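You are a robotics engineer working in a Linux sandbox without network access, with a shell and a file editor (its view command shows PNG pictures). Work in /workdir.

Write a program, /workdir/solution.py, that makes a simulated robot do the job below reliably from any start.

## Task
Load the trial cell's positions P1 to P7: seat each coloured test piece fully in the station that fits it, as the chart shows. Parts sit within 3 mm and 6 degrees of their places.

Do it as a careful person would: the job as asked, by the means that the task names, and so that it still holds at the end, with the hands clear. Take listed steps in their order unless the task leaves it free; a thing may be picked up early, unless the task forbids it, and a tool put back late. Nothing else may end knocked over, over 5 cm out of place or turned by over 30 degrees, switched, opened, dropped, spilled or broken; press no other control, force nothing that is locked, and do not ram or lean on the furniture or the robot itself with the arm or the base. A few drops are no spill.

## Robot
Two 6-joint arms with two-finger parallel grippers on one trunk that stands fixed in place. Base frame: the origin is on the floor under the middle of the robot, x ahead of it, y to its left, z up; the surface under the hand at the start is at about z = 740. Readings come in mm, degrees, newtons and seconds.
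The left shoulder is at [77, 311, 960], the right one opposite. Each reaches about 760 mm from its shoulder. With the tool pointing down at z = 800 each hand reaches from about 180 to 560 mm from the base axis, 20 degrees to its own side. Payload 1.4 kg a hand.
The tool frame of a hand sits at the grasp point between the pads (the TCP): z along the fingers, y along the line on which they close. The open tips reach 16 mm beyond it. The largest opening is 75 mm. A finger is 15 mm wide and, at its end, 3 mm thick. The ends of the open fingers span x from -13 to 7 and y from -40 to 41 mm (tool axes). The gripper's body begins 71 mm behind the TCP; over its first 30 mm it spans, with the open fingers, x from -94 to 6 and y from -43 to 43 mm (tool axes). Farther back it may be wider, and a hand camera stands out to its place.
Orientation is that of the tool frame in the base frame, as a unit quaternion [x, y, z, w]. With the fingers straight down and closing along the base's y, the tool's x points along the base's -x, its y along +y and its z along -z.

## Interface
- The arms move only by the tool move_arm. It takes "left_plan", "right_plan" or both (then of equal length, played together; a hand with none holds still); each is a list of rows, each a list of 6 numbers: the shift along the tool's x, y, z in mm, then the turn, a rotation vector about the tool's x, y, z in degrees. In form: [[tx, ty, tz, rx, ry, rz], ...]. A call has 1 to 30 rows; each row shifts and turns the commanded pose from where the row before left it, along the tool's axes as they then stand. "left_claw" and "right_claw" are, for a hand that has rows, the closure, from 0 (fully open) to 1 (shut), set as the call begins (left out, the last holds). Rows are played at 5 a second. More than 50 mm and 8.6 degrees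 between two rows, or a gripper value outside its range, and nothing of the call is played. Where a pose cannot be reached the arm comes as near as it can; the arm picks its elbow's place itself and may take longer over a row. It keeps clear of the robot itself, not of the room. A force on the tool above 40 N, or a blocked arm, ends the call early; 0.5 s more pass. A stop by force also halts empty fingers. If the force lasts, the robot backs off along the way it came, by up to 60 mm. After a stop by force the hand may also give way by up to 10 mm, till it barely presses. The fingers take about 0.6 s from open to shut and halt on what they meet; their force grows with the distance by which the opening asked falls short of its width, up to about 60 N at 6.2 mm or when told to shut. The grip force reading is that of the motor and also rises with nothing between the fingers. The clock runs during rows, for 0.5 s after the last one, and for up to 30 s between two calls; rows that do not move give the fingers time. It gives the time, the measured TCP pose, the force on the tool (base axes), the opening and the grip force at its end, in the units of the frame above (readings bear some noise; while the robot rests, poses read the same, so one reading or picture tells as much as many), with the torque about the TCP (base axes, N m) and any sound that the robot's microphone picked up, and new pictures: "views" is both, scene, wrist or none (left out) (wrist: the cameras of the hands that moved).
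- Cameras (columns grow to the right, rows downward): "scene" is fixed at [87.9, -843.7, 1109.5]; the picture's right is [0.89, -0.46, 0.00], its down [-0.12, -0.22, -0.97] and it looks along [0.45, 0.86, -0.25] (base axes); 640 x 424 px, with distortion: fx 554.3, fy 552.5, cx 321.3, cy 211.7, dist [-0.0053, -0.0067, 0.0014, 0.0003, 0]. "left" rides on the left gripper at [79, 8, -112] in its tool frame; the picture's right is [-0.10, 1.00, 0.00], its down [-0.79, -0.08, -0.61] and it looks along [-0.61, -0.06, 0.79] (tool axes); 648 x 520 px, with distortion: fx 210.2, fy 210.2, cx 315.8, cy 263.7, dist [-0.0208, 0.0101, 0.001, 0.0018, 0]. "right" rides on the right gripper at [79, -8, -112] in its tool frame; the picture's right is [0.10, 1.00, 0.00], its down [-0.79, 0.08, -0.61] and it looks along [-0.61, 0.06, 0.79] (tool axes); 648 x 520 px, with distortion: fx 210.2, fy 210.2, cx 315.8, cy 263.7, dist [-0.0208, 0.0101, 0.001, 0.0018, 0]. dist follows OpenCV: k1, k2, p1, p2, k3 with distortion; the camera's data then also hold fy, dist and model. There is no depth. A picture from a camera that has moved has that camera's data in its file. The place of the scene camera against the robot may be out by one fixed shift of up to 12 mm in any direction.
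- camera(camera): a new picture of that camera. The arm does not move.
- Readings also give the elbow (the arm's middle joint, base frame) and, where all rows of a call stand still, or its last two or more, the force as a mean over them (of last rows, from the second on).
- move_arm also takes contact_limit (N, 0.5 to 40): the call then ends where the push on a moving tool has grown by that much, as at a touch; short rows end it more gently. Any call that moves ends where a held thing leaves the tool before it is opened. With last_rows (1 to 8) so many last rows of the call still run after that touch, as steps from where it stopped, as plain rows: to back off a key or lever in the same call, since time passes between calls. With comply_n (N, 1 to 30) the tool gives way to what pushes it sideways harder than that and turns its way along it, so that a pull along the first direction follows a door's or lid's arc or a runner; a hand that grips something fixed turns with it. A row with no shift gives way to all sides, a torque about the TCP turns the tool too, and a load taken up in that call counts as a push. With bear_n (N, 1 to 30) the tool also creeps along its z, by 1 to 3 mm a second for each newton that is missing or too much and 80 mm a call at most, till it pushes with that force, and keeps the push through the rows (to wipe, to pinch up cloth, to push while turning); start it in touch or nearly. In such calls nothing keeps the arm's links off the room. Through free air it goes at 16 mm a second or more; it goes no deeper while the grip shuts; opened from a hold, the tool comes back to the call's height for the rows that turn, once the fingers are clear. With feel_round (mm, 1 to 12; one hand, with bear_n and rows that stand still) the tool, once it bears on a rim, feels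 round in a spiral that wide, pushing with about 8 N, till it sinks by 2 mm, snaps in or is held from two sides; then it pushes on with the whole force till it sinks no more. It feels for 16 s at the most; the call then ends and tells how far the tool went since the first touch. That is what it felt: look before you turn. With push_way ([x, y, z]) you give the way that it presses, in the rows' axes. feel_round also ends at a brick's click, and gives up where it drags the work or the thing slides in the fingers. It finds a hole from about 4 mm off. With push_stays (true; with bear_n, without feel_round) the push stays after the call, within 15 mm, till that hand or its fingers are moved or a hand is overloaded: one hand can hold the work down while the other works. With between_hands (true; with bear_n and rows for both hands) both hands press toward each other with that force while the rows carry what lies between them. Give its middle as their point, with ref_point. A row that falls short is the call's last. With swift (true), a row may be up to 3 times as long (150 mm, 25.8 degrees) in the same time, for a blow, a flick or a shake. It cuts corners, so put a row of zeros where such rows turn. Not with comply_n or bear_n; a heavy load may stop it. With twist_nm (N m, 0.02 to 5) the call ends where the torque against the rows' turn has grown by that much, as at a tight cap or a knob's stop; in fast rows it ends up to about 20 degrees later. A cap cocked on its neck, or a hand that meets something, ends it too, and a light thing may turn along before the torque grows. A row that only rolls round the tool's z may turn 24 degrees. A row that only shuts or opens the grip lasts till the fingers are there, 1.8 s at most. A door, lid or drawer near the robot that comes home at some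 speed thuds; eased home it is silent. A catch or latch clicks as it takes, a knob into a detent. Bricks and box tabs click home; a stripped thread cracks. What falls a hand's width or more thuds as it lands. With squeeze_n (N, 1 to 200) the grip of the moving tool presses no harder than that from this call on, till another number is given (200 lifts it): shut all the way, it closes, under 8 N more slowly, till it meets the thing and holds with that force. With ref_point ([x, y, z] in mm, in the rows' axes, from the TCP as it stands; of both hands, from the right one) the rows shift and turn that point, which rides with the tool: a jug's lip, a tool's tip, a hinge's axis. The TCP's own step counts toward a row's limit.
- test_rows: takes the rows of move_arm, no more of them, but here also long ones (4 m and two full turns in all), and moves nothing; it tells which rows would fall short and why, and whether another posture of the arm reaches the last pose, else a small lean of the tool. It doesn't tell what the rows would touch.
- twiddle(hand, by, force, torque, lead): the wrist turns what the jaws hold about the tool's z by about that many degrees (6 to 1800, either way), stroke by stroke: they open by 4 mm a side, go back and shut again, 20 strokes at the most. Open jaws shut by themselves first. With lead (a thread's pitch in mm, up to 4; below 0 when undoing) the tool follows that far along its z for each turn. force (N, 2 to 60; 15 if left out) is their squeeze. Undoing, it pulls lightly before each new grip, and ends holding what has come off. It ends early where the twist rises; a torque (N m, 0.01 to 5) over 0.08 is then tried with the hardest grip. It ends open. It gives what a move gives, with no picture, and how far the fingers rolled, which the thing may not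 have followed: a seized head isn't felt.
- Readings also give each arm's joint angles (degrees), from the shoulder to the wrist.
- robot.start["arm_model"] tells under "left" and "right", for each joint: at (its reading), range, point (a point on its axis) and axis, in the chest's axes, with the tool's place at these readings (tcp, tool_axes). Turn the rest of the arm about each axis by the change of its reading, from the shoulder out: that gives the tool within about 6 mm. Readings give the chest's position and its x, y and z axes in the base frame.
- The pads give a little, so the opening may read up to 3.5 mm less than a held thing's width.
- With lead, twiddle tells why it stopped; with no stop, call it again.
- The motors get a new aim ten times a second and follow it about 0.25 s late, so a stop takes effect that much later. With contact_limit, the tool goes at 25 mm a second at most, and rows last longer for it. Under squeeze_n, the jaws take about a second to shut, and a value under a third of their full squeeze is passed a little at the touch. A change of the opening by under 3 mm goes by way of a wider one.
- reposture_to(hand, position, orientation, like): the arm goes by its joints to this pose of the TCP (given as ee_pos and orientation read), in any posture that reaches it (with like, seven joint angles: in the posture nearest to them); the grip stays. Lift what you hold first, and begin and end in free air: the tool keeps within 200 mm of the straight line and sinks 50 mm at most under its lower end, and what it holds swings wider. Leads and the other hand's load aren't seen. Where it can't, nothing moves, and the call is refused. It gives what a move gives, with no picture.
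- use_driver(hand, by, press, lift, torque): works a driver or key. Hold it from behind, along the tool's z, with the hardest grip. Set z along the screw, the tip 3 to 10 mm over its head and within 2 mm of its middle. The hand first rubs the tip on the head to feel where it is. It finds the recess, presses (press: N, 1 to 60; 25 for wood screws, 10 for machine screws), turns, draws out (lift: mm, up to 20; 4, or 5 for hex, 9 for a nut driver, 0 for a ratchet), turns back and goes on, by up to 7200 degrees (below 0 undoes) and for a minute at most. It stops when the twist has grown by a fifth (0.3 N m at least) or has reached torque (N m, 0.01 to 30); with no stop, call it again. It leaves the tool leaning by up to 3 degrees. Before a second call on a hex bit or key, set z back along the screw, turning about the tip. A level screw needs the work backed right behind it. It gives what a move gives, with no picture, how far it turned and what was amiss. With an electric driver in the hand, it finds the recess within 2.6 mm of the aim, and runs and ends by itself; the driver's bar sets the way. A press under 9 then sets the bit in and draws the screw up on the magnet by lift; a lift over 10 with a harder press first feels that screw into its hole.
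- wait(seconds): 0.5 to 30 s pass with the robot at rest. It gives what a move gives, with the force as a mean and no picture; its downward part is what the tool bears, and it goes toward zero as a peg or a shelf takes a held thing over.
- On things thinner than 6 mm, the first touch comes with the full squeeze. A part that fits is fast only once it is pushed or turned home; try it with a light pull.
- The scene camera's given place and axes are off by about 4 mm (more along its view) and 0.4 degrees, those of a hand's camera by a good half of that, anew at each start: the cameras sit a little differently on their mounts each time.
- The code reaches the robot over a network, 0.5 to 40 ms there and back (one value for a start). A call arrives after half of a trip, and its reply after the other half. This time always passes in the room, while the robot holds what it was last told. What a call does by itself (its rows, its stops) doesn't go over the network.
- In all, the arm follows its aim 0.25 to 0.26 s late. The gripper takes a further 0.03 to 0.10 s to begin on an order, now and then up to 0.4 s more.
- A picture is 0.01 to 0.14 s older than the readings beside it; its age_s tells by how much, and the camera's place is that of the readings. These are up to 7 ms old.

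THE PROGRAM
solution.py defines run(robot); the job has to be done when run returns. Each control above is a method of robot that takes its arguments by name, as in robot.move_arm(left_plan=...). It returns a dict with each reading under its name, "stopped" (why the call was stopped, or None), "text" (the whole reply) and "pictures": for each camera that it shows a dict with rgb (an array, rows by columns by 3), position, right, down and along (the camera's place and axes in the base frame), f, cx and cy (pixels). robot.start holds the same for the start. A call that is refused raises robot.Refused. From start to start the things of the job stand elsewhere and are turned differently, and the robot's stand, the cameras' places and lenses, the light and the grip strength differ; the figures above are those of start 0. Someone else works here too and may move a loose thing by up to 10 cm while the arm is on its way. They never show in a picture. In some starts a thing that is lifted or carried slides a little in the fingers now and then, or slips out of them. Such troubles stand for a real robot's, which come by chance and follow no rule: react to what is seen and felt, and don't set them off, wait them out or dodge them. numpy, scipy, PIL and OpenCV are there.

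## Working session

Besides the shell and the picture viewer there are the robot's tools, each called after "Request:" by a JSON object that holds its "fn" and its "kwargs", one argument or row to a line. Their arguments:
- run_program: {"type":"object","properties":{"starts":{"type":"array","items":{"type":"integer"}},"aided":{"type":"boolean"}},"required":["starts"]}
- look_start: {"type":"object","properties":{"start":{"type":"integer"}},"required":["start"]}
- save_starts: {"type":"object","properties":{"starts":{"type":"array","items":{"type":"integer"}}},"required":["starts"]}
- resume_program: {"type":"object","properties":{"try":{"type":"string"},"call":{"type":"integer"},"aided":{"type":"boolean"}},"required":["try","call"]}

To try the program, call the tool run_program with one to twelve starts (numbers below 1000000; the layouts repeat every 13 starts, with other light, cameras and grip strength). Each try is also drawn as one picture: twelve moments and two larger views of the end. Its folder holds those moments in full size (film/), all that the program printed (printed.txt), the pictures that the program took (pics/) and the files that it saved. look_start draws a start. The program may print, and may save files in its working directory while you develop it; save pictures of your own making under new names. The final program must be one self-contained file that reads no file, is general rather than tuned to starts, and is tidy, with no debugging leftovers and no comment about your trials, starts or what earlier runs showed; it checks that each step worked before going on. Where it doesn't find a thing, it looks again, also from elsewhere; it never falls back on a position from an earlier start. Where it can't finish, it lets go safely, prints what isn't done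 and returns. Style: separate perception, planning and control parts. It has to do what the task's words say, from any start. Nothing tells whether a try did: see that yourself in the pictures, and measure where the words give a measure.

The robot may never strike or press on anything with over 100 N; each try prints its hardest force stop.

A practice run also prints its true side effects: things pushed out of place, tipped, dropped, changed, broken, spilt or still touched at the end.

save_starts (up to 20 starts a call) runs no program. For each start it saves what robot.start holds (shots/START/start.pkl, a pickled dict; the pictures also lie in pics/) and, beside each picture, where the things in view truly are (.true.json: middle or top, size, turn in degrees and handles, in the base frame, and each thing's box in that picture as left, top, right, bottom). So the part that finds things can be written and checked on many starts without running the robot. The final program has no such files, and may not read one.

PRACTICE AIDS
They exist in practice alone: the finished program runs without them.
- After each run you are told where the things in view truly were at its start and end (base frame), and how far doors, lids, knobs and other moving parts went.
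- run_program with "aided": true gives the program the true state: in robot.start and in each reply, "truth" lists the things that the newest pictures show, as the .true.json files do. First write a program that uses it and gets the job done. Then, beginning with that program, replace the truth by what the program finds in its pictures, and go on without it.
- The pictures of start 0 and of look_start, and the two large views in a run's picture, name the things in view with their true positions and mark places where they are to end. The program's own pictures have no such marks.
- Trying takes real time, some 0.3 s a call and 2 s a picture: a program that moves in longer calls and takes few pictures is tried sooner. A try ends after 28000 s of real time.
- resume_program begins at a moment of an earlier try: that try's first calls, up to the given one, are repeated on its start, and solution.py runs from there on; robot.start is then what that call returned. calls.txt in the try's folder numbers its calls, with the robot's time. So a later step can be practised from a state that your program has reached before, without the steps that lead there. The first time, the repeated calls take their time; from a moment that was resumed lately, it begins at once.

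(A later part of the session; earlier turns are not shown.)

View /workdir/runs/030_start95/film.png

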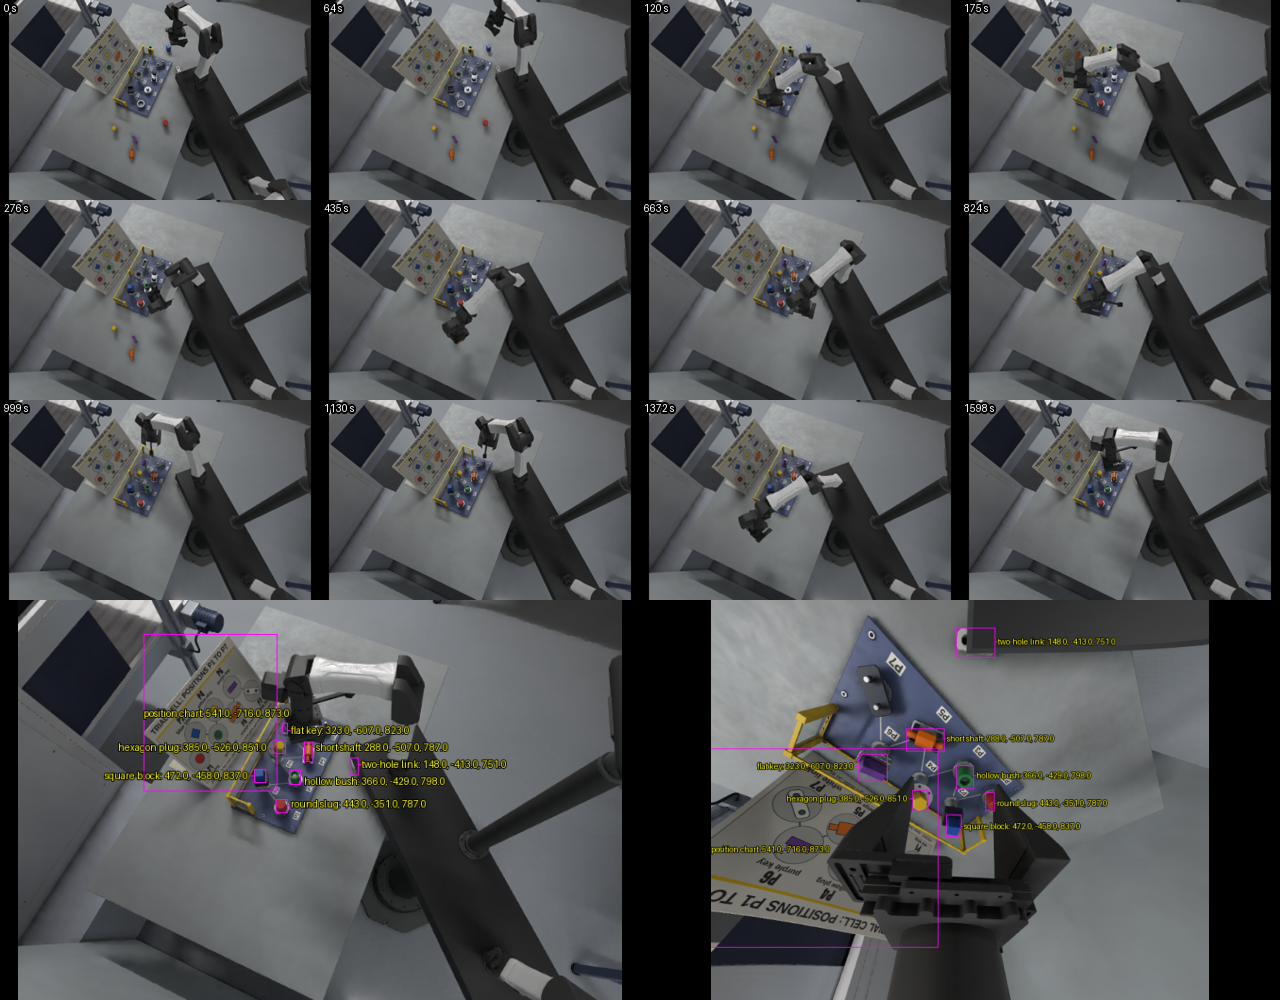

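```bash
cd /workdir && cp -r src src_030 && python3 dev/sm.py 030 95 | tail -60
```

```text
   !!610.8 NOTE glimpses white link [[24.0, -257.0], [-54.0, -339.0]]
      S- S- S-
   !!633.9 NOTE located white link 0.12 [  61.9 -322.9  108.5] [-0.3  0.9 -0.4] 3
      S- S- S- S- S- S-~ S- S- S- S-
   !!722.5 MISHAP the white link is nowhere to be seen
      S-
   !!730.9 NOTE glimpses white link [[-15.0, -266.0], [-110.0, -350.0]]
      S- S- S-
   !!755.4 NOTE located white link 0.30 [  12.9 -398.5  109.1] [-0.5 -0.1 -0.9] 3
      S- S-~ S- S- S-
   !!791.7 NOTE glimpses white link [[11.0, -279.0]]
      S- S- S- S- S- S- S-~ S- S-~ S-~ S-
   !!888.5 MISHAP the white link is nowhere to be seen
      S-
   !!896.2 NOTE glimpses white link [[-25.0, -299.0], [12.0, -254.0]]
      S- S- S-
   !!918.9 NOTE located white link 0.09 [  35.5 -389.2   83.3] [0.2 1.  0.2] 3
      S- S- S-
   !!944.7 NOTE located white link 0.12 [ 100.1 -359.4  109.6] [ 0.   1.  -0.1] 3
      S- S- S-
   !!967.9 NOTE glimpses white link [[100.0, -255.0]]
      S- S- S-
   !!995.1 NOTE located white link 0.01 [ 197.1 -336.8  117.4] [0.4 0.1 0.9] 3
      S- S- S- S- S- S-~ S- S-~ S-~ S-
   !!1083.8 MISHAP the white link is nowhere to be seen
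      Ssl.93(-0.0) Sbl.99(0.6) Sbu.89(-2.4) Spl.85(0.1) S- Ske.84(0.1) Ssh.92(-0.4 r1 0.6]) S-
   !!1104.2 NOTE glimpses white link [[-11.0, -286.0]]
      S- S- S-
   !!1126.8 NOTE located white link 0.11 [  64.  -386.8   90. ] [ 0.4  0.1 -0.9] 3
      S- S- S-
   !!1148.4 NOTE glimpses white link [[99.0, -254.0]]
      S- S- S-
   !!1176.0 NOTE located white link 0.10 [ 210.3 -351.7  108.7] [0.4 0.1 0.9] 3
      S- S- S- S- S- S-~ S- S-~ S-~ S-
   !!1266.4 MISHAP the white link is nowhere to be seen
      S-
   !!1275.3 NOTE glimpses white link [[10.0, -279.0]]
      S- S- S- S- S- S-
   !!1319.9 NOTE glimpses white link [[23.0, -256.0]]
      S- S- S- S- S- S-~ S- S- S- S-
   !!1408.5 MISHAP the white link is nowhere to be seen
      S-
   !!1417.9 NOTE glimpses white link [[-12.0, -268.0], [-108.0, -352.0]]
      S- S- S-
   !!1443.2 NOTE located white link 0.26 [  11.8 -409.7  102.5] [ 0.5  0.1 -0.9] 3
      S- S-~ S- S- S-
   !!1479.8 NOTE glimpses white link [[14.0, -277.0]]
      S- S- S- S- S- S- S-~ S- S-~ S-~ S-
   !!1576.9 MISHAP the white link is nowhere to be seen
      Ssl.94(-0.1) Sbl.00(0.6) Sbu.88(-2.1) Spl.88(0.2) S- Ske.84(0.1) Ssh.94(-0.1 r2 0.6])
d one
the white link is not where it was
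the white link is nowhere to be seen
the white link is nowhere to be seen
the white link is nowhere to be seen
the white link is nowhere to be seen
the white link is nowhere to be seen
the white link is nowhere to be seen
Not done: not seated are white link.
```

```bash
cd /workdir && wc -l src/*.py && cat src/60_job.py
```

```text
   235 src/10_geometry.py
   359 src/20_models.py
   622 src/30_vision.py
   208 src/35_observer.py
   455 src/40_planning.py
   172 src/50_control.py
   283 src/55_hand.py
   244 src/60_job.py
  2578 total


# ============================================================================================= job

SEATED, SQUARE = 2.2, 3.3   # height over its seat and turn from it up to which a piece counts as home
ATTEMPTS = 6
SEARCH_SLANTS = (0, 25, -25) * 5


class Job:
    def __init__(self, robot):
        self.robot = robot
        arms = {hand: Arm(robot, hand) for hand in SIDES}
        self.observer = Observer(robot.start, arms)
        self.places = self.observer.places
        self.planner = Planner(self.observer.calibration, self.places)
        self.hands = {hand: Hand(arm, self.observer, self.planner) for hand, arm in arms.items()}

    def seated(self, piece):
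        if piece not in self.places or not piece.in_station(self.places[piece]):
            return False
        off = piece.off_seat(self.places[piece])
        return off[Z] < SEATED and norm(off[3:]) < SQUARE

    @property
    def loose(self):
        return [piece for piece in PIECES if not self.seated(piece)]

    def use(self, name):
        """Hands the work to one arm; the other one goes out of its way."""
        if any(hand.piece for hand in self.hands.values()):
            raise Mishap("a hand still holds a piece")
        self.hands[other_hand(name)].park()
        return self.hands[name]

    # ---- looking

    def scene_view(self):
        return self.observer.scene_view(self.robot.camera(camera="scene")["pictures"]["scene"])

    def look_at(self, name, target, distance, turn=0., lean=20.):
        """A view of a point from one hand, or None if the arm cannot get one."""
        tool = self.planner.viewpoint(name, target, distance, turn, lean)
        if tool is None:
            return None
        hand = self.use(name)
        hand.travel(tool, 50.)
        hand.arm.open(FULL_OPENING)
        return hand.look()

    def look_near(self, target, distance, turn=0., lean=20.):
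        """A view of a point from the nearest hand that can get one, or None."""
        views = (self.look_at(name, target, distance, turn, lean) for name in self.planner.nearest_first(target))
        return next(filter(None, views), None)

    def survey(self):
        """Finds the cell, calibrates each arm on it and notes where the pieces stand."""
        pictures = self.robot.start["pictures"]
        self.observer.guess_cell([self.observer.view(name, picture) for name, picture in pictures.items()])
        for name in SIDES:
            self.observer.hand_view(name, pictures[name])
        for name, side in SIDES.items():
            for target, turn, lean in (((110, 0, 0), 0, 35), ((-40, 150 * side, 0), 50 * side, 10),
                                       ((30, 330 * side, 0), -40 * side, 25)):
                view = self.attempt(self.look_at, name, target, 220, turn, lean)
                if view and self.observer.knows(name):
                    self.observer.take_note(view, PIECES, anywhere=True)
        self.planner.hands = [name for name in SIDES if self.observer.knows(name)]
        dbg("surveyed", self)

    def views_for(self, piece, slant):
        """Views in which a lost piece may show: where it was last, then the whole table."""
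        hint = self.observer.hints.get(piece)
        places = [] if hint is None else [((*hint[:2], 0), 120, turn) for turn in (0, 45, -45)]
        places += [((x, y, 0), 200, 0) for y in (0, 250, -250, 480, -480) for x in (30, -180)]
        for count, (target, distance, turn) in enumerate(places):
            yield self.attempt(self.look_near, target, distance, turn + slant)
            if count == 0:
                yield self.scene_view()

    def plainly_seen(self, piece):
        """Whether a piece is known to be home, or to lie on the open table with nothing to lean on."""
        return self.seated(piece) or (piece in self.places and off_plate(self.places[piece][:3, 3]) > 45)

    def examine(self, piece, place, slant):
        """Looks at a place from three sides, as a piece may lie there in any way."""
        views = []
        for turn, lean in ((0, 0), (50, 25), (-50, 25)):
            view = self.attempt(self.look_near, (*place[:2], 10), 110, turn + slant, lean)
            if view:
                views.append(view)
                self.observer.look_for(view, piece)
            if self.plainly_seen(piece):
                return
        self.observer.locate(views, piece, place)

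    def search(self, piece, slant):
        examined = []
        for view in filter(None, self.views_for(piece, slant)):
            self.observer.look_for(view, piece)
            for place in [self.places[piece][:3, 3]] if piece in self.places else self.observer.glimpses(view, piece):
                if not self.plainly_seen(piece) and all(norm(place - other) > 40 for other in examined):
                    examined.append(place)
                    self.examine(piece, place, slant)
                if piece in self.places:
                    return
        raise Mishap(f"the {piece.name} is nowhere to be seen")

    def neighbours(self, piece):
        """The other loose pieces near a piece, the nearest first."""
        gaps = {other: norm(self.places[other][:3, 3] - self.places[piece][:3, 3]) for other in self.places
                if other is not piece and not other.in_station(self.places[other])}
        return [other for other in sorted(gaps, key=gaps.get) if gaps[other] < 200]

    def scout(self, piece):
        """Takes a closer look at the pieces round a piece, if any was seen only from afar."""
        sightings = self.observer.sightings
        for other in self.neighbours(piece):
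            if other in sightings and sightings[other].grain > 1.35:
                view = self.look_near(self.places[other][:3, 3], 110)
                if view:
                    self.observer.take_note(view, [piece, *self.neighbours(piece)])

    def confirm(self, piece, views=()):
        """Looks at a piece in its station, from one side after another, till it is seen to be home."""
        self.observer.forget(piece)
        further = (self.look_near(piece.seat[:3, 3], 90, turn, 45) for turn in (25, -25))
        for view in filter(None, chain(views, further)):
            if self.observer.check_station(view, piece) and self.seated(piece):
                return

    def inspect(self):
        """Looks over the loaded stations once more."""
        doubtful = [piece for piece in PIECES if self.seated(piece)]
        for piece in doubtful[1::3]:
            view = self.look_near(piece.seat[:3, 3], 130) if piece in doubtful else None
            if view:
                doubtful = [other for other in doubtful if view.grain(other.seat) > 1.4
                            or not (self.observer.check_station(view, other) and self.seated(other))]
        for piece in doubtful:
            self.confirm(piece)

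    # ---- handling

    def approach(self, piece, planning, plan):
        """Brings a hand over a piece, wherever that has got to meanwhile; returns the plan for it."""
        for _ in range(ATTEMPTS):
            if plan is None:
                raise Mishap(f"no grip reaches the {piece.name} where it now is")
            dbg("plan", self, piece, plan)
            hand, planned = self.use(plan.hand), self.places[piece]
            hand.travel(moved(plan.tool, HOVER * way_out(plan.tool, plan.upward)))
            hand.arm.open(plan.pinch.opening)
            view = hand.look()
            self.observer.take_note(view, self.neighbours(piece))
            sighting = self.observer.find_again(view, piece)
            if sighting is None:
                self.observer.forget(piece)
                raise Mishap(f"the {piece.name} is not where it was")
            self.observer.note(piece, sighting)
            change = sighting.pose @ inv(piece.like(planned, sighting.pose))
            adapted = change @ plan.tool
            if norm(adapted[:3, 3] - plan.tool[:3, 3]) < 10 and norm(vector_of(change)[3:]) < 8:
                room, plan.tool = self.planner.grasp_room(plan, piece), adapted
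                if self.planner.grasp_room(plan, piece) > min(room - 1, LEAST_CLEARANCE - .5):
                    return plan
            plan = planning(piece)
        raise Mishap(f"the {piece.name} does not stay put")

    def transfer(self, piece, planning, plan):
        """One pick and place, with a look at where the piece has ended."""
        plan = self.approach(piece, planning, plan)
        hand = self.hands[plan.hand]
        hand.pick(piece, plan)
        if plan.goal is None:
            hand.insert()
            self.confirm(piece, [hand.look()])
        else:
            hand.put_down(plan.goal)
            self.observer.take_note(hand.look(), [piece])

    def advance(self, piece):
        """Does the next thing that brings a piece nearer to its seat; tells whether there was one."""
        self.scout(piece)
        plan = self.planner.plan_transfer(piece)
        blocker = self.planner.blocker_of(piece, plan, self.neighbours(piece))
        dbg("blocker", blocker)
        if blocker:
            self.transfer(blocker, self.planner.plan_shift, self.planner.plan_shift(blocker))
        elif plan:
            self.transfer(piece, self.planner.plan_transfer, plan)
        else:
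            print(f"no grip reaches the {piece.name}")
        dbg("NOTE no grip" if not (blocker or plan) else "blocker", None)
        return bool(blocker or plan)

    def free_hands(self):
        """Draws both hands into free air; a piece that is still held is set down on the table."""
        for hand in self.hands.values():
            hand.back_off()
        for hand in self.hands.values():
            if hand.piece is not None:
                hand.put_down()

    def attempt(self, step, *arguments):
        """The result of a step; after a mishap the hands are got free and the result is None."""
        for action in (partial(step, *arguments), *[self.free_hands] * 4):
            try:
                return action()
            except (Mishap, self.robot.Refused, ValueError, cv2.error) as mishap:
                dbg("MISHAP", mishap)
                print(mishap)

    def load(self, piece):
        """Goes on with a piece till it is seated. After a mishap it is looked for anew, from other sides."""
        went_well, dead_ends = True, 0
        for slant in SEARCH_SLANTS:
            if not (went_well and piece in self.places):
                self.observer.forget(piece)
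                self.attempt(self.search, piece, slant)
            if self.seated(piece):
                return
            went_well = piece in self.places and self.attempt(self.advance, piece)
            dead_ends += went_well is False
            if dead_ends == 3:
                return

    def run(self):
        self.survey()
        for _ in range(2):
            for piece in self.loose:
                self.load(piece)
            self.attempt(self.inspect)
            if not self.loose:
                break
        for hand in self.hands.values():
            self.attempt(hand.park)
        missing = ", ".join(piece.name for piece in self.loose)
        print(f"Not done: not seated are {missing}." if missing else "All seven pieces are seated.")


def run(robot):
    dbg("start", robot)
    Job(robot).run()
```

```bash
cd /workdir && cat src/35_observer.py && cat src/40_planning.py
```

```text
def solids_of(places, without=None):
    return [solid.placed(pose) for piece, pose in places.items() if piece is not without
            for solid in piece.shape.solids]


def squared_up(piece, held, pinch):
    """The pose in the tool that a piece takes when the jaws close on it with this pinch."""
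    lines = held[:3, :3] @ piece.symmetries[:, :3, :3] @ pinch.turn[:3, Y]
    line = lines[lines[:, Y].argmax()]
    axis = np.cross(line, EYE[:3, Y])
    turned = pose_of(np.r_[0, 0, 0, unit(axis) * np.degrees(np.arcsin(norm(axis)))]) @ held
    return moved(turned, [0, -turned[Y, 3], 0])


class Grasp:
    """The pose of a held piece in the tool, with its covariance about the piece's middle.

    Jaws that stand wider than the pinch is have caught the piece askew, by its corners."""

    def __init__(self, pose, pinch, opening):
        twist = np.r_[0, 0, 0, pose[:3, Z]] * (3 if pinch.on_corners or opening > pinch.width + .3 else 0)
        self.pose = pose
        self.covariance = spread(1, .3, 1, .3, .6, .3) + np.outer(twist, twist)
        self.slide = spread(3, .4, 3, .4, 2.5, .4) + np.outer(twist, twist)

    def update(self, seen, noise):
        """Takes in a measured change; one that is too large for chance means that the piece has slid."""
        slid = seen @ np.linalg.solve(self.covariance + noise, seen) > 16
        covariance = self.covariance + self.slide * (2 if slid else .002)
        gain = covariance @ inv(covariance + noise)
        self.pose, self.covariance = changed(self.pose, pose_of(gain @ seen)), covariance - gain @ covariance
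        dbg("slid", slid)


class Observer:
    """Keeps what the cameras have told: the calibration and the places of the pieces."""

    def __init__(self, start, arms):
        self.arms, self.places, self.sightings = arms, {}, {}
        self.hints = {}     # where each piece was when it was lost from sight
        self.whites = {name: white_of(picture) for name, picture in start["pictures"].items()}
        self.mounts = {hand: find_mount(View(start["pictures"][hand], self.whites[hand]),
                                        tool_at(hand, arm.joints), arm.opening) for hand, arm in arms.items()}
        self.calibration = Calibration()
        self.scene_pose = None

    def view(self, camera, picture):
        """A view whose pose is still the one that the robot gave, in the base frame."""
        view = View(picture, self.whites[camera])
        solids = list(STAND)
        for hand, arm in self.arms.items():
            links = arm_solids(hand, arm.joints + self.calibration.joint_error(hand, arm.joints))
            solids += links[:1] if hand == camera else links
        if camera in self.arms:
            arm, mount = self.arms[camera], self.mounts[camera]
            view.pose = self.calibration.cell @ self.calibration.tool(camera, arm.joints, arm.lag) @ mount
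            view.robot = [solid.placed(inv(mount)) for solid in hand_solids(arm.opening)]
        view.robot += [solid.placed(inv(view.pose)) for solid in solids]
        return view

    def guess_cell(self, views):
        """Starts the calibration from the blue plate that these base-frame views show."""
        level = shift(400, 0, PLATE_ABOVE_FLOOR)
        for view in views:
            view.pose = inv(level) @ view.pose
        self.calibration.restart(level @ find_plate(views))

    def scene_view(self, picture):
        view = self.view("scene", picture)
        view.pose = inv(self.calibration.cell) @ view.pose
        if self.scene_pose is None:
            self.scene_pose = search_cell(view)
        if self.scene_pose is not None:
            view.pose, view.registered = self.scene_pose, True
        return view

    def hand_view(self, hand, picture, piece=None, held=None, learn=True):
        """A view from a hand, which may hold a piece, fitted to the cell where enough of that shows."""
        arm, mount, view = self.arms[hand], self.mounts[hand], self.view(hand, picture)
        expected, covariance = self.calibration.camera(hand, arm.joints, arm.lag, mount)
        view.pose = expected
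        blockers = [solid.placed(inv(expected)) for solid in solids_of(self.places, piece)]
        if piece is not None:
            blockers += [solid.placed(inv(mount) @ held) for solid in piece.shape.solids]
        fit = fit_cell(view, covariance, blockers)
        view.registered = fit is not None
        dbg("view", self, hand, view, fit, expected, picture)
        if view.registered:
            view.pose = expected @ inv(fit.change)
            if learn:
                self.calibration.add(hand, arm.joints, arm.lag, mount, view.pose, fit.information)
        return view

    def knows(self, hand):
        return bool(self.calibration.sightings[hand])

    def spot(self, view, piece, anywhere=False):
        """Looks for a loose piece near its last place, or anywhere; returns the sighting."""
        last = self.places.get(piece)
        near = None if anywhere or last is None else last[:3, 3]
        sighting = find_piece(view, piece, solids_of(self.places, piece), near)
        dbg("spot", view, piece, sighting)
        return sighting if sighting and sighting.score > (.78 if piece.hue is None else .66) else None

    def track(self, view, piece):
        """A close sighting of a piece that should still be where it was last seen, or None.

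        One that lies hidden among the stations is taken to be as it was. Against a ground as dark as
        itself a piece shows few edges; its colour then vouches for it."""
        others, tint = solids_of(self.places, piece), view.tint(piece)
        pose, fit = refine_piece(view, piece, self.places[piece], spread(3, 3, .7, .3, .3, 3), (7, 5, 3, 2, 2),
                                 others, tint)
        tracked = Sighting(pose, fit.quality * (fit.count > 25), view.grain(pose), self.lies_flat(piece))
        dbg("track", view, piece, tracked)
        if not tracked.flat and fit.count < 50:
            return self.sightings[piece]
        if tracked.score > (HELD_QUALITY if tracked.flat else PIECE_QUALITY):
            return tracked
        vouched = tint is not None and colour_share(view, piece, pose, others, tint) > .75
        return self.spot(view, piece) or (tracked if tracked.score > (.25 if vouched else .45) else None)

    def find_again(self, view, piece):
        """A sighting of a piece that was noted before and may have been moved since, or None."""
        if piece.in_station(self.places[piece]):
            return self.sightings[piece] if self.check_station(view, piece) else None
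        return (self.lies_flat(piece) and self.spot(view, piece)) or self.track(view, piece)

    def lies_flat(self, piece):
        return piece not in self.sightings or self.sightings[piece].flat

    def glimpses(self, view, piece):
        """Places where a view shows something of a piece's colour, the likeliest first."""
        marks = view.marks_of(piece)[0] * ~view.cover(solids_of(self.places, piece), grow=2)
        places = colour_patches(view, piece, marks, WHOLE_TABLE)
        if piece.hue is None:
            places = [place for place in places if view.grain(shift(*place)) < 2]
        dbg("glimpses", piece.name, places)
        return sorted(places, key=lambda place: norm(place - self.hints.get(piece, place)))

    def locate(self, views, piece, place):
        """Notes a piece that these views show near a place, in whatever way it lies."""
        sighting = locate_piece(views, piece, place, solids_of(self.places, piece))
        if sighting:
            self.note(piece, sighting)

    def take_note(self, view, pieces, anywhere=False):
        """Updates the places of these loose pieces from a view, where it is the better witness."""
        for piece in filter(self.lies_flat, pieces):
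            new, old = self.spot(view, piece, anywhere), self.sightings.get(piece)
            if new is None:
                continue
            elsewhere = old is not None and norm(new.pose[:3, 3] - old.pose[:3, 3]) > 40
            if old is None or new.worth > old.worth or (elsewhere and not anywhere and new.score > .85):
                self.note(piece, new)

    def look_for(self, view, piece):
        """Notes a piece if a view shows it in its station or anywhere else."""
        if not self.check_station(view, piece):
            self.take_note(view, [piece], anywhere=True)

    def note(self, piece, sighting):
        self.places[piece], self.sightings[piece] = sighting.pose, sighting

    def forget(self, piece):
        if piece in self.places:
            self.hints[piece] = self.places.pop(piece)[:3, 3]
        self.sightings.pop(piece, None)

    def refine_grasp(self, view, hand, piece, grasp):
        """Brings what is known of a held piece's pose in the tool up to date with a picture."""
        mount, tint, middle = self.mounts[hand], view.tint(piece), shift(*grasp.pose[:3, 3])
        near = [solid.placed(inv(view.pose)) for solid in (*CELL.solids, *solids_of(self.places, piece))]

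        def fit_from(start, reaches):
            return fit_edges(view, piece.shape, inv(mount) @ middle, inv(middle) @ grasp.pose, grasp.slide, reaches,
                             near, tint, start)

        fit = fit_from(None, (5, 3, 2, 2))
        if fit.quality < HELD_QUALITY:
            fits = [fit_from((x, 0, z, 0, 0, 0), (5, 4, 3, 2, 2)) for x in (-5, 0, 5) for z in (-4, 0, 5, 11)]
            other = max(fits, key=lambda fit: fit.quality - .004 * norm(vector_of(fit.change)))
            fit = other if other.quality > fit.quality + .06 else fit
        if fit.quality > PIECE_QUALITY and fit.count > 25:
            sight = np.r_[unit(middle[:3, 3] - mount[:3, 3]), 0, 0, 0]
            noise = 3 * inv(fit.information + inv(grasp.slide)) + .7 * np.outer(sight, sight)
            noise += spread(.2, .2, .2, .5, 2, .5)
            grasp.update(vector_of(fit.change), noise)
        dbg("held", self, view, hand, piece, grasp, fit)

    def check_station(self, view, piece):
        """Looks whether a piece stands in its station, at whatever depth, and notes it if so."""
        others, tint, sightings = solids_of(self.places, piece), view.tint(piece), []
        axes = np.kron(np.eye(2), piece.seat[:3, :3])
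        freedom = axes @ spread(.4, .4, 5, 5 if piece.rolls else 1, 1, 1) @ axes.T
        rolls = (0, -15, 15) if piece.rolls else (0,)
        for height, roll in product(np.arange(0, piece.stroke + 3, 5), rolls if view.registered else ()):
            pose, fit = refine_piece(view, piece, piece.seat @ shift(z=height) @ spin(X, roll), freedom,
                                     (5, 4, 3, 2, 2), others, tint)
            likeness = fit.quality if tint is None else colour_share(view, piece, pose, others, tint)
            if likeness > .62 and fit.quality > .45 and fit.count > 25 and piece.in_station(pose):
                score = (likeness + fit.quality) / 2 - .003 * abs(piece.off_seat(pose)[Z])
                sightings.append(Sighting(pose, score, view.grain(pose)))
        if sightings:
            self.note(piece, max(sightings, key=lambda sighting: sighting.score))
        dbg("station", view, piece, self.sightings[piece] if sightings else None)
        return bool(sightings)


# ======================================================================================== planning

HOVER = 55.             # height over a grasp from which a hand comes down
OVER_STATION = 30.      # gap over a station's mouth to which a piece is carried
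EASY_ELBOW = 48.        # a straighter elbow leaves the arm stiff and clumsy along its length
MOUTH_GAP = 11.         # gap over a station's mouth at which a piece is lined up
LEAST_CLEARANCE, TRAVEL_CLEARANCE = 2.5, 25.
GRAZE = -1.             # the least clearance in a tight place; the solids are drawn a little too large
LEAST_BITE, TIGHT_ROOM = 6., 9.
REGRIP_COST, ROLL_COST = 4., 12.
TOOL_DOWN = spin(Y, 180)
PARKED_ARMS = {hand: arm_solids(hand, PARKED) for hand in SIDES}


class Mishap(Exception):
    """A step cannot be done or did not go as planned; the job looks again and goes on from what it finds."""


@dataclass
class Grips:
    """Ways to hold a piece: tool poses in the piece's frame, with their pinches and costs."""
    poses: np.ndarray
    pinches: np.ndarray
    costs: np.ndarray


def bite(pinch, tool):
    """How far a pad reaches over the face on which it bears; the tool is given in the pinch's frame."""
    across, along = np.meshgrid(*[np.linspace(-size / 2, size / 2, 17) for size in pinch.face])
    x, _, z = carry(inv(tool), np.c_[across.ravel(), 0 * across.ravel(), along.ravel()]).T
    return np.max((FINGER_TIP - z) * (-8 < x) * (x < 3))


def bite_cost(depth):
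    return (max(18 - depth, 0) / 5) ** 2 + 2 * max(9 - depth, 0)


def grips_of(piece):
    """The grips that leave the lower part of a piece free for its station."""
    grips, pinches = [], [pinch for pinch in piece.pinches if pinch.turn is not END_TO_END]
    for pinch, height, lean, short in product(pinches, piece.grip_heights, range(-65, 71, 5), (0, 4, 8, 11, 14)):
        tool = shift(z=height) @ spin(Y, -lean) @ TOOL_DOWN @ shift(2, 0, -short)
        depth = bite(pinch, tool)
        if depth > LEAST_BITE:
            cost = pinch.cost + ((lean - 10) / 32) ** 2 + bite_cost(depth) + short / 16
            grips.append((pinch.turn @ tool, pinch, cost))
    return Grips(*(np.array(column) for column in zip(*grips)))


def makeshift_grips(pinch):
    """Grips from all sides and all along a face, down to the very fingertips."""
    grips = []
    for lean, part in product(range(-90, 90, 10), (0, -.2, .2, -.36, .36)):
        x, z = part * np.array(pinch.face) * (np.arange(2) == np.argmax(pinch.face))
        tool = shift(x, 0, z) @ spin(Y, -lean) @ TOOL_DOWN @ shift(2)
        grips += [(pinch.turn @ tool @ shift(z=depth - bite(pinch, tool)), pinch,
                   pinch.cost + bite_cost(depth) + (part / .25) ** 2) for depth in (LEAST_BITE, 9, 13, 18)]
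    return Grips(*(np.array(column) for column in zip(*grips)))


def way_out(tool, upward):
    """The direction nearest to `upward` in which open jaws slide off a piece without touching it."""
    return way_across(upward, tool[..., :3, Y])


def clearance_cost(clearance, least=LEAST_CLEARANCE):
    cost = (np.maximum(14 - clearance, 0) / 6) ** 2 + 6 * np.maximum(LEAST_CLEARANCE - clearance, 0)
    return np.where(clearance < least, np.inf, cost)


def near_edge(points):
    """From 0 in the middle of the table to 1 where a falling piece may well go over its edge."""
    return ramp(np.minimum(points[..., X] - TABLE_X[0], TABLE_Y[1] - np.abs(points[..., Y])), 200, 70)


def drop_risk(points):
    """A measure of the harm that may come of a piece slipping out somewhere along these points."""
    among_stations = ramp(off_plate(points), 40, 0)
    harm = ((points[:, Z] - TABLE_LEVEL) / 80) ** 2 + 2 * among_stations + 4 * near_edge(points)
    return harm[1:] @ norm(np.diff(points, axis=0), axis=1)
< truncated lines 291-429 >
...   """Free places on the table that these hands reach with ease, the handiest first."""
        spots = np.stack(np.meshgrid(np.arange(-250., 110, 30), np.arange(-520., 521, 40)), -1).reshape(-1, 2)
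        points = at_height(spots, TABLE_LEVEL + 5)
        gaps = np.min([solid.distance(points) for solid in (PLATE, *solids_of(self.places, piece))], 0)
        in_base = carry(self.calibration.cell, points)
        under_stand = STAND[0].distance(at_height(in_base[:, :2], STAND[0].middle[Z]))
        costs = sum(((norm((in_base - shoulder_of(hand))[:, :2], axis=1) - 400) / 100) ** 2 for hand in hands)
        costs = costs + 4 * ramp(gaps, 110, 60) + 4 * near_edge(spots) + norm(spots - piece.seat[:2, 3], axis=1) / 300
        costs[(gaps < 60) | (under_stand < 110)] = np.inf
        return [spots[k] for k in np.argsort(costs)[:count] if np.isfinite(costs[k])]

    def table_poses(self, piece, hands, rests):
        for spot in self.free_spots(piece, hands, 5):
            for rest in rests:
                for yaw in piece.yaws[::2] if rest[Z, Z] > .9 else range(0, 180, 30):
                    yield resting(piece, spin(Z, yaw) @ rest, *spot)

    def plan_transfer(self, piece):
        """The next pick and place that brings a loose piece toward its station, or None."""
        hands = self.hands if self.lifts_freely(piece) else []
        sources = {hand: self.pick_site(hand, piece) for hand in hands}
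        stations = {hand: self.place_site(hand, piece, piece.seat) for hand in self.hands}
        plans = [transfer_between(sources[hand], stations[hand], None) for hand in hands]

        def least_cost():
            return min((plan.cost for plan in plans if plan), default=np.inf)

        relays = [(cheapest_grip(sources[first])[0] + cheapest_grip(stations[second])[0], first, second)
                  for first in hands for second in self.hands]
        for bound, first, second in sorted(relays):
            for goal in self.table_poses(piece, (first, second), piece.rests[:1]):
                if bound + REGRIP_COST + 2 >= least_cost():
                    break
                further = cheapest_grip(self.pick_site(second, piece, goal), stations[second])[0] + REGRIP_COST
                if further < least_cost():
                    plans.append(transfer_between(sources[first], self.place_site(first, piece, goal), goal, further))
        return min(filter(None, plans), key=lambda plan: plan.cost, default=None) or self.plan_shift(piece)

    def plan_shift(self, piece):
        """A pick and place that brings a piece to any handy spot of the table, or None."""
        sources = [self.pick_site(hand, piece) for hand in self.hands if self.lifts_freely(piece)]
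        sources = sorted((site for site in sources if np.isfinite(cheapest_grip(site)[0])), key=cheapest_grip)
        for source in sources:
            for goal in self.table_poses(piece, (source.hand,), piece.rests[:1]):
                plan = transfer_between(source, self.place_site(source.hand, piece, goal), goal)
                if plan:
                    return plan
        return self.plan_rescue(piece)

    def piece_room(self, piece, offsets):
        """How far a piece stays from the things round it when it is shifted by these offsets."""
        skin = carry(self.places[piece], piece.shape.samples[0][::3])
        return self.room(self.hands[0], skin + offsets[..., None, :], np.zeros(len(skin)), piece, 5., margins=False)

    def lifts_freely(self, piece):
        """Whether nothing hangs over a piece."""
        rooms = self.piece_room(piece, np.arange(0, 100, 8.)[:, None] * UP)
        return piece.in_station(self.places[piece]) or rooms.min() > min(rooms[0], 0) - 1.5

    def ways_out(self, hand, piece, tool, opening):
        """The best direction in which to bring a piece out of a tight place with this grip, and its cost."""
        ways = carry(tool @ spin(Y, np.arange(-90, 91, 15)), -UP[None])[:, 0] - tool[:3, 3]
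        ways = ways[ways[:, Z] > .1]
        steps = np.array([[5, 0], [12, 0], [22, 0], [36, 0], [HOVER, 0], [HOVER, 30], [HOVER, 60]])
        offsets = steps[:, :1, None] * ways + steps[:, 1:, None] * UP
        tools, free = moved(tool, offsets), self.piece_room(piece, offsets)
        costs = clearance_cost(self.clearance(hand, tools, opening, piece), GRAZE) + self.posture_cost(hand, tools)
        costs = (costs + np.where(free < -1.5, np.inf, (5 - free) / 2)).max(0) + 2 * (1 - ways[:, Z])
        return ways[costs.argmin()], costs.min()

    def tight_grips(self, hand, piece):
        """All tool poses in which barely open jaws get round a piece: (cost, pinch, tool)."""
        for pinch in (replace(pinch, room=TIGHT_ROOM) for pinch in piece.pinches):
            grips = makeshift_grips(pinch)
            site = Site(self, hand, piece, self.places[piece], grips, taking=True, over_floor=.5)
            costs = site.bounds + grips.costs[:, None]
            tools, costs = site.options[np.isfinite(costs)], costs[np.isfinite(costs)]
            for every in (7, 1):
                rooms = [self.clearance(hand, tools[k:k + 300], pinch.opening, piece, every=every)
                         for k in range(0, len(tools), 300)]
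                rooms = np.concatenate([[], *rooms])
                tools, costs, rooms = (values[rooms >= GRAZE] for values in (tools, costs, rooms))
            yield from ((cost, pinch, tool) for cost, tool in zip(costs + clearance_cost(rooms, GRAZE), tools))

    def rescues(self, piece):
        """Ways to get a piece out of a tight place with any grip at all, as yet without a goal."""
        choices = [(*choice, hand) for hand in self.hands for choice in self.tight_grips(hand, piece)]
        for cost, pinch, tool, hand in sorted(choices, key=lambda choice: choice[0])[:400]:
            upward, further = self.ways_out(hand, piece, tool, pinch.opening)
            if np.isfinite(further):
                plan = Transfer(hand, pinch, tool, upward, None, cost + further + self.sight_cost(hand, tool, piece))
                room = TIGHT_ROOM + max(self.grasp_room(plan, piece) - TIGHT_ROOM / 2, 0)
                yield replace(plan, pinch=replace(pinch, room=min(room, FULL_OPENING - pinch.width)))

    def plan_rescue(self, piece):
        """A pick and place that brings a piece from a tight place to the open table, or None."""
        plans = []
        for plan in sorted(islice(self.rescues(piece), 40), key=lambda plan: plan.cost):
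            if all(norm(vector_of(inv(other.tool) @ plan.tool)[3:]) > 18 for other in plans):
                held = squared_up(piece, inv(plan.tool) @ self.places[piece], plan.pinch)
                goal, further = self.plan_rest(plan.hand, piece, held, plan.pinch)
                plans.append(replace(plan, goal=goal, cost=plan.cost + further / 2))
                if further < 8 * REGRIP_COST or len(plans) > 4:
                    break
        return min((plan for plan in plans if plan.goal is not None), key=lambda plan: plan.cost, default=None)

    def blocker_of(self, piece, plan, neighbours):
        """A loose neighbour that is worth moving out of the way of a poor or missing plan, or None."""
        cost = np.inf if plan is None else plan.cost
        for other in neighbours if cost > 3 * REGRIP_COST else ():
            place = self.places.pop(other)
            better = self.plan_transfer(piece)
            self.places[other] = place
            if better and better.cost + 2 * REGRIP_COST < cost and self.plan_shift(other):
                return other
        return None

    def grasp_room(self, plan, piece):
        """The hand's least clearance on its way down to a grasp; below 0 if that is out of reach."""
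        line = moved(plan.tool, np.linspace(0, HOVER, 5)[:, None] * way_out(plan.tool, plan.upward))
        reached = joint_room(self.calibration.readings_for(plan.hand, line)).min() > 4
        return self.clearance(plan.hand, line, plan.pinch.opening, piece).min() if reached else -np.inf

    def plan_placing(self, hand, piece, held, pinch, goal):
        """Of the poses that are as good as the goal, the best for the piece as it is held, and its cost."""
        site = Site(self, hand, piece, goal, Grips(inv(held)[None], np.array([pinch]), np.zeros(1)), taking=False)
        cost, grip = cheapest_grip(site)
        return site.tools[grip] @ held if np.isfinite(cost) else None, cost

    def plan_rest(self, hand, piece, held, pinch):
        """A pose on the table, or else just over it, to leave a held piece and take it again; and its cost."""
        station = min((self.place_site(name, piece, piece.seat) for name in self.hands), key=cheapest_grip)
        best, best_cost = None, np.inf
        for height, hands in product((0, 6, 14, 25), ((hand, station.hand), (hand,))):
            for goal in self.table_poses(piece, hands, piece.rests):
                pose, cost = self.plan_placing(hand, piece, held, pinch, moved(goal, height * UP))
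                cost += REGRIP_COST * (goal[Z, Z] < .9)
                if cost + cheapest_grip(station)[0] + 2 < best_cost:
                    regrip = self.pick_site(station.hand, piece, goal)
                    cost += min(cheapest_grip(regrip, station)[0], cheapest_grip(regrip)[0] + 8 * REGRIP_COST, 100)
                    best, best_cost = (pose, cost) if cost < best_cost else (best, best_cost)
            if best is not None:
                break
        return best, best_cost

    # ---- looking

    def nearest_first(self, target):
        """The hands, by their distance from a point of the cell."""
        point = carry(self.calibration.cell, np.array([target], float))[0]
        return sorted(self.hands, key=lambda hand: norm(point - shoulder_of(hand)))

    def viewpoint(self, hand, target, distance, turn=0., lean=20.):
        """A free tool pose that points at the target from about this distance, or None."""
        x, y = (carry(self.calibration.cell, np.array([target], float))[0] - shoulder_of(hand))[:2]
        heading = np.degrees(np.arctan2(y, x)) - vector_of(self.calibration.cell)[5]
        turns, leans, extras = (axis.ravel() for axis in np.meshgrid(
            np.arange(-75, 76, 15), np.arange(-30, 71, 10), np.array([0, 40, 80, 140, 220])))
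        tools = shift(*target) @ spin(Z, heading + turns) @ spin(Y, -leans) @ TOOL_DOWN @ shift(z=-distance - extras)
        costs = self.posture_cost(hand, tools) + ((turns - turn) / 25) ** 2 + ((leans - lean) / 25) ** 2 + extras / 50
        for batch in np.array_split(np.argsort(costs)[:120], 8):
            room = self.clearance(hand, tools[batch], FULL_OPENING, enough=60)
            good = batch[np.isfinite(costs[batch]) & (room > min(50, distance / 3))]
            if len(good):
                return tools[good[0]]
        return None

    # ---- paths

    def exits(self, hand, joints):
        """Paths that lead straight up from a posture, from none to a long one."""
        tool = self.calibration.tool(hand, joints)
        paths = [joints[None]]
        for height in (25, 50, 80, 120, 170):
            path = self.calibration.readings_for(hand, line_between(tool, moved(tool, UP * height), 15.))
            if joint_room(path).min() < min(3, joint_room(joints) - 1):
                break
            paths.append(path)
        return paths

    def route(self, hand, start, end, opening, piece=None, held=None, margin=TRAVEL_CLEARANCE):
        """A joint path between two postures: straight up, across in free air, and straight down."""
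        def clearance(path):
            return self.clearance(hand, self.calibration.tool(hand, path), opening, piece, held, margin)

        def usable(paths):
            rooms = clearance(np.array([path[-1] for path in paths]))
            return [path for path, room in zip(paths, rooms) if room >= min(margin, rooms.max())]

        ups, downs = usable(self.exits(hand, start)), usable(self.exits(hand, end))
        choices = sorted((len(up) + len(down) + 8 * tuck, i, j, tuck) for i, up in enumerate(ups)
                         for j, down in enumerate(downs) for tuck in (0, .3, .6, 1))
        best, best_room = None, -np.inf
        for _, i, j, tuck in choices:
            a, b = ups[i][-1], downs[j][-1]
            bend = tuck * (PARKED - (a + b) / 2) * [0, 1, 1, 1, 1, 0]
            parts = np.linspace(0, 1, int((np.abs(b - a) + 2 * np.abs(bend)).max() / 3) + 2)[:, None]
            across = a + parts * (b - a) + 4 * parts * (1 - parts) * bend
            rooms = clearance(across)
            if rooms.min() > best_room:
                best, best_room = np.vstack([ups[i][:-1], across, downs[j][-2::-1]]), rooms.min()
            if rooms.min() >= min(margin, rooms[0], rooms[-1]) - .1:
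                break
        return best

    def lift_along(self, hand, tools, opening, piece, held):
        """Raises a row of tool poses as little as keeps them clear; their joint angles, or None."""
        lifts = np.arange(0, 171, 10.)
        options = moved(tools[:, None], lifts[:, None] * UP)
        rooms = self.clearance(hand, options, opening, piece, held, TRAVEL_CLEARANCE)
        rooms[joint_room(self.calibration.readings_for(hand, options)) < 4] = -np.inf
        needed = maximum_filter1d(lifts[rooms.argmax(1)], 3)
        way = np.r_[0, np.cumsum(norm(np.diff(tools[:, :3, 3], axis=0), axis=1))]
        tools = moved(tools, (needed - np.abs(way - way[:, None])).max(1)[:, None] * UP)
        joints = self.calibration.readings_for(hand, tools)
        rooms = self.clearance(hand, tools, opening, piece, held, TRAVEL_CLEARANCE)
        clear = rooms.min() >= min(TRAVEL_CLEARANCE - 3, rooms[0], rooms[-1])
        return joints if clear and joint_room(joints).min() > 2 else None

    def carrying_route(self, hand, start, end, opening, piece, held):
        """A joint path that keeps a piece low, over the open table and off its edges, as it may slip out."""
        parts = np.linspace(0, 1, 33)[:, None]
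        tools = self.calibration.tool(hand, start + parts * (end - start))
        middles = (tools @ held)[:, :3, 3]
        line = at_height((middles[0] + parts * (middles[-1] - middles[0]))[:, :2], middles[[0, -1], Z].min())
        aside = np.minimum(4 * np.minimum(parts, 1 - parts), 1) * [1, 0, 0]
        routes = []
        for lane in (line, PLATE_X[0] - 50, PLATE_X[0] - 100):
            across = self.lift_along(hand, moved(tools, line + aside * (lane - line) - middles), opening, piece, held)
            if across is not None:
                ends = self.calibration.tool(hand, np.array([[start, across[0]], [across[-1], end]]))
                up, down = (self.calibration.readings_for(hand, line_between(*pair)) for pair in ends)
                routes.append(np.vstack([up[:-1], across, down[1:]]))
        risks = [drop_risk((self.calibration.tool(hand, path) @ held)[:, :3, 3]) for path in routes]
        return routes[np.argmin(risks)] if routes else self.route(hand, start, end, opening, piece, held)
```

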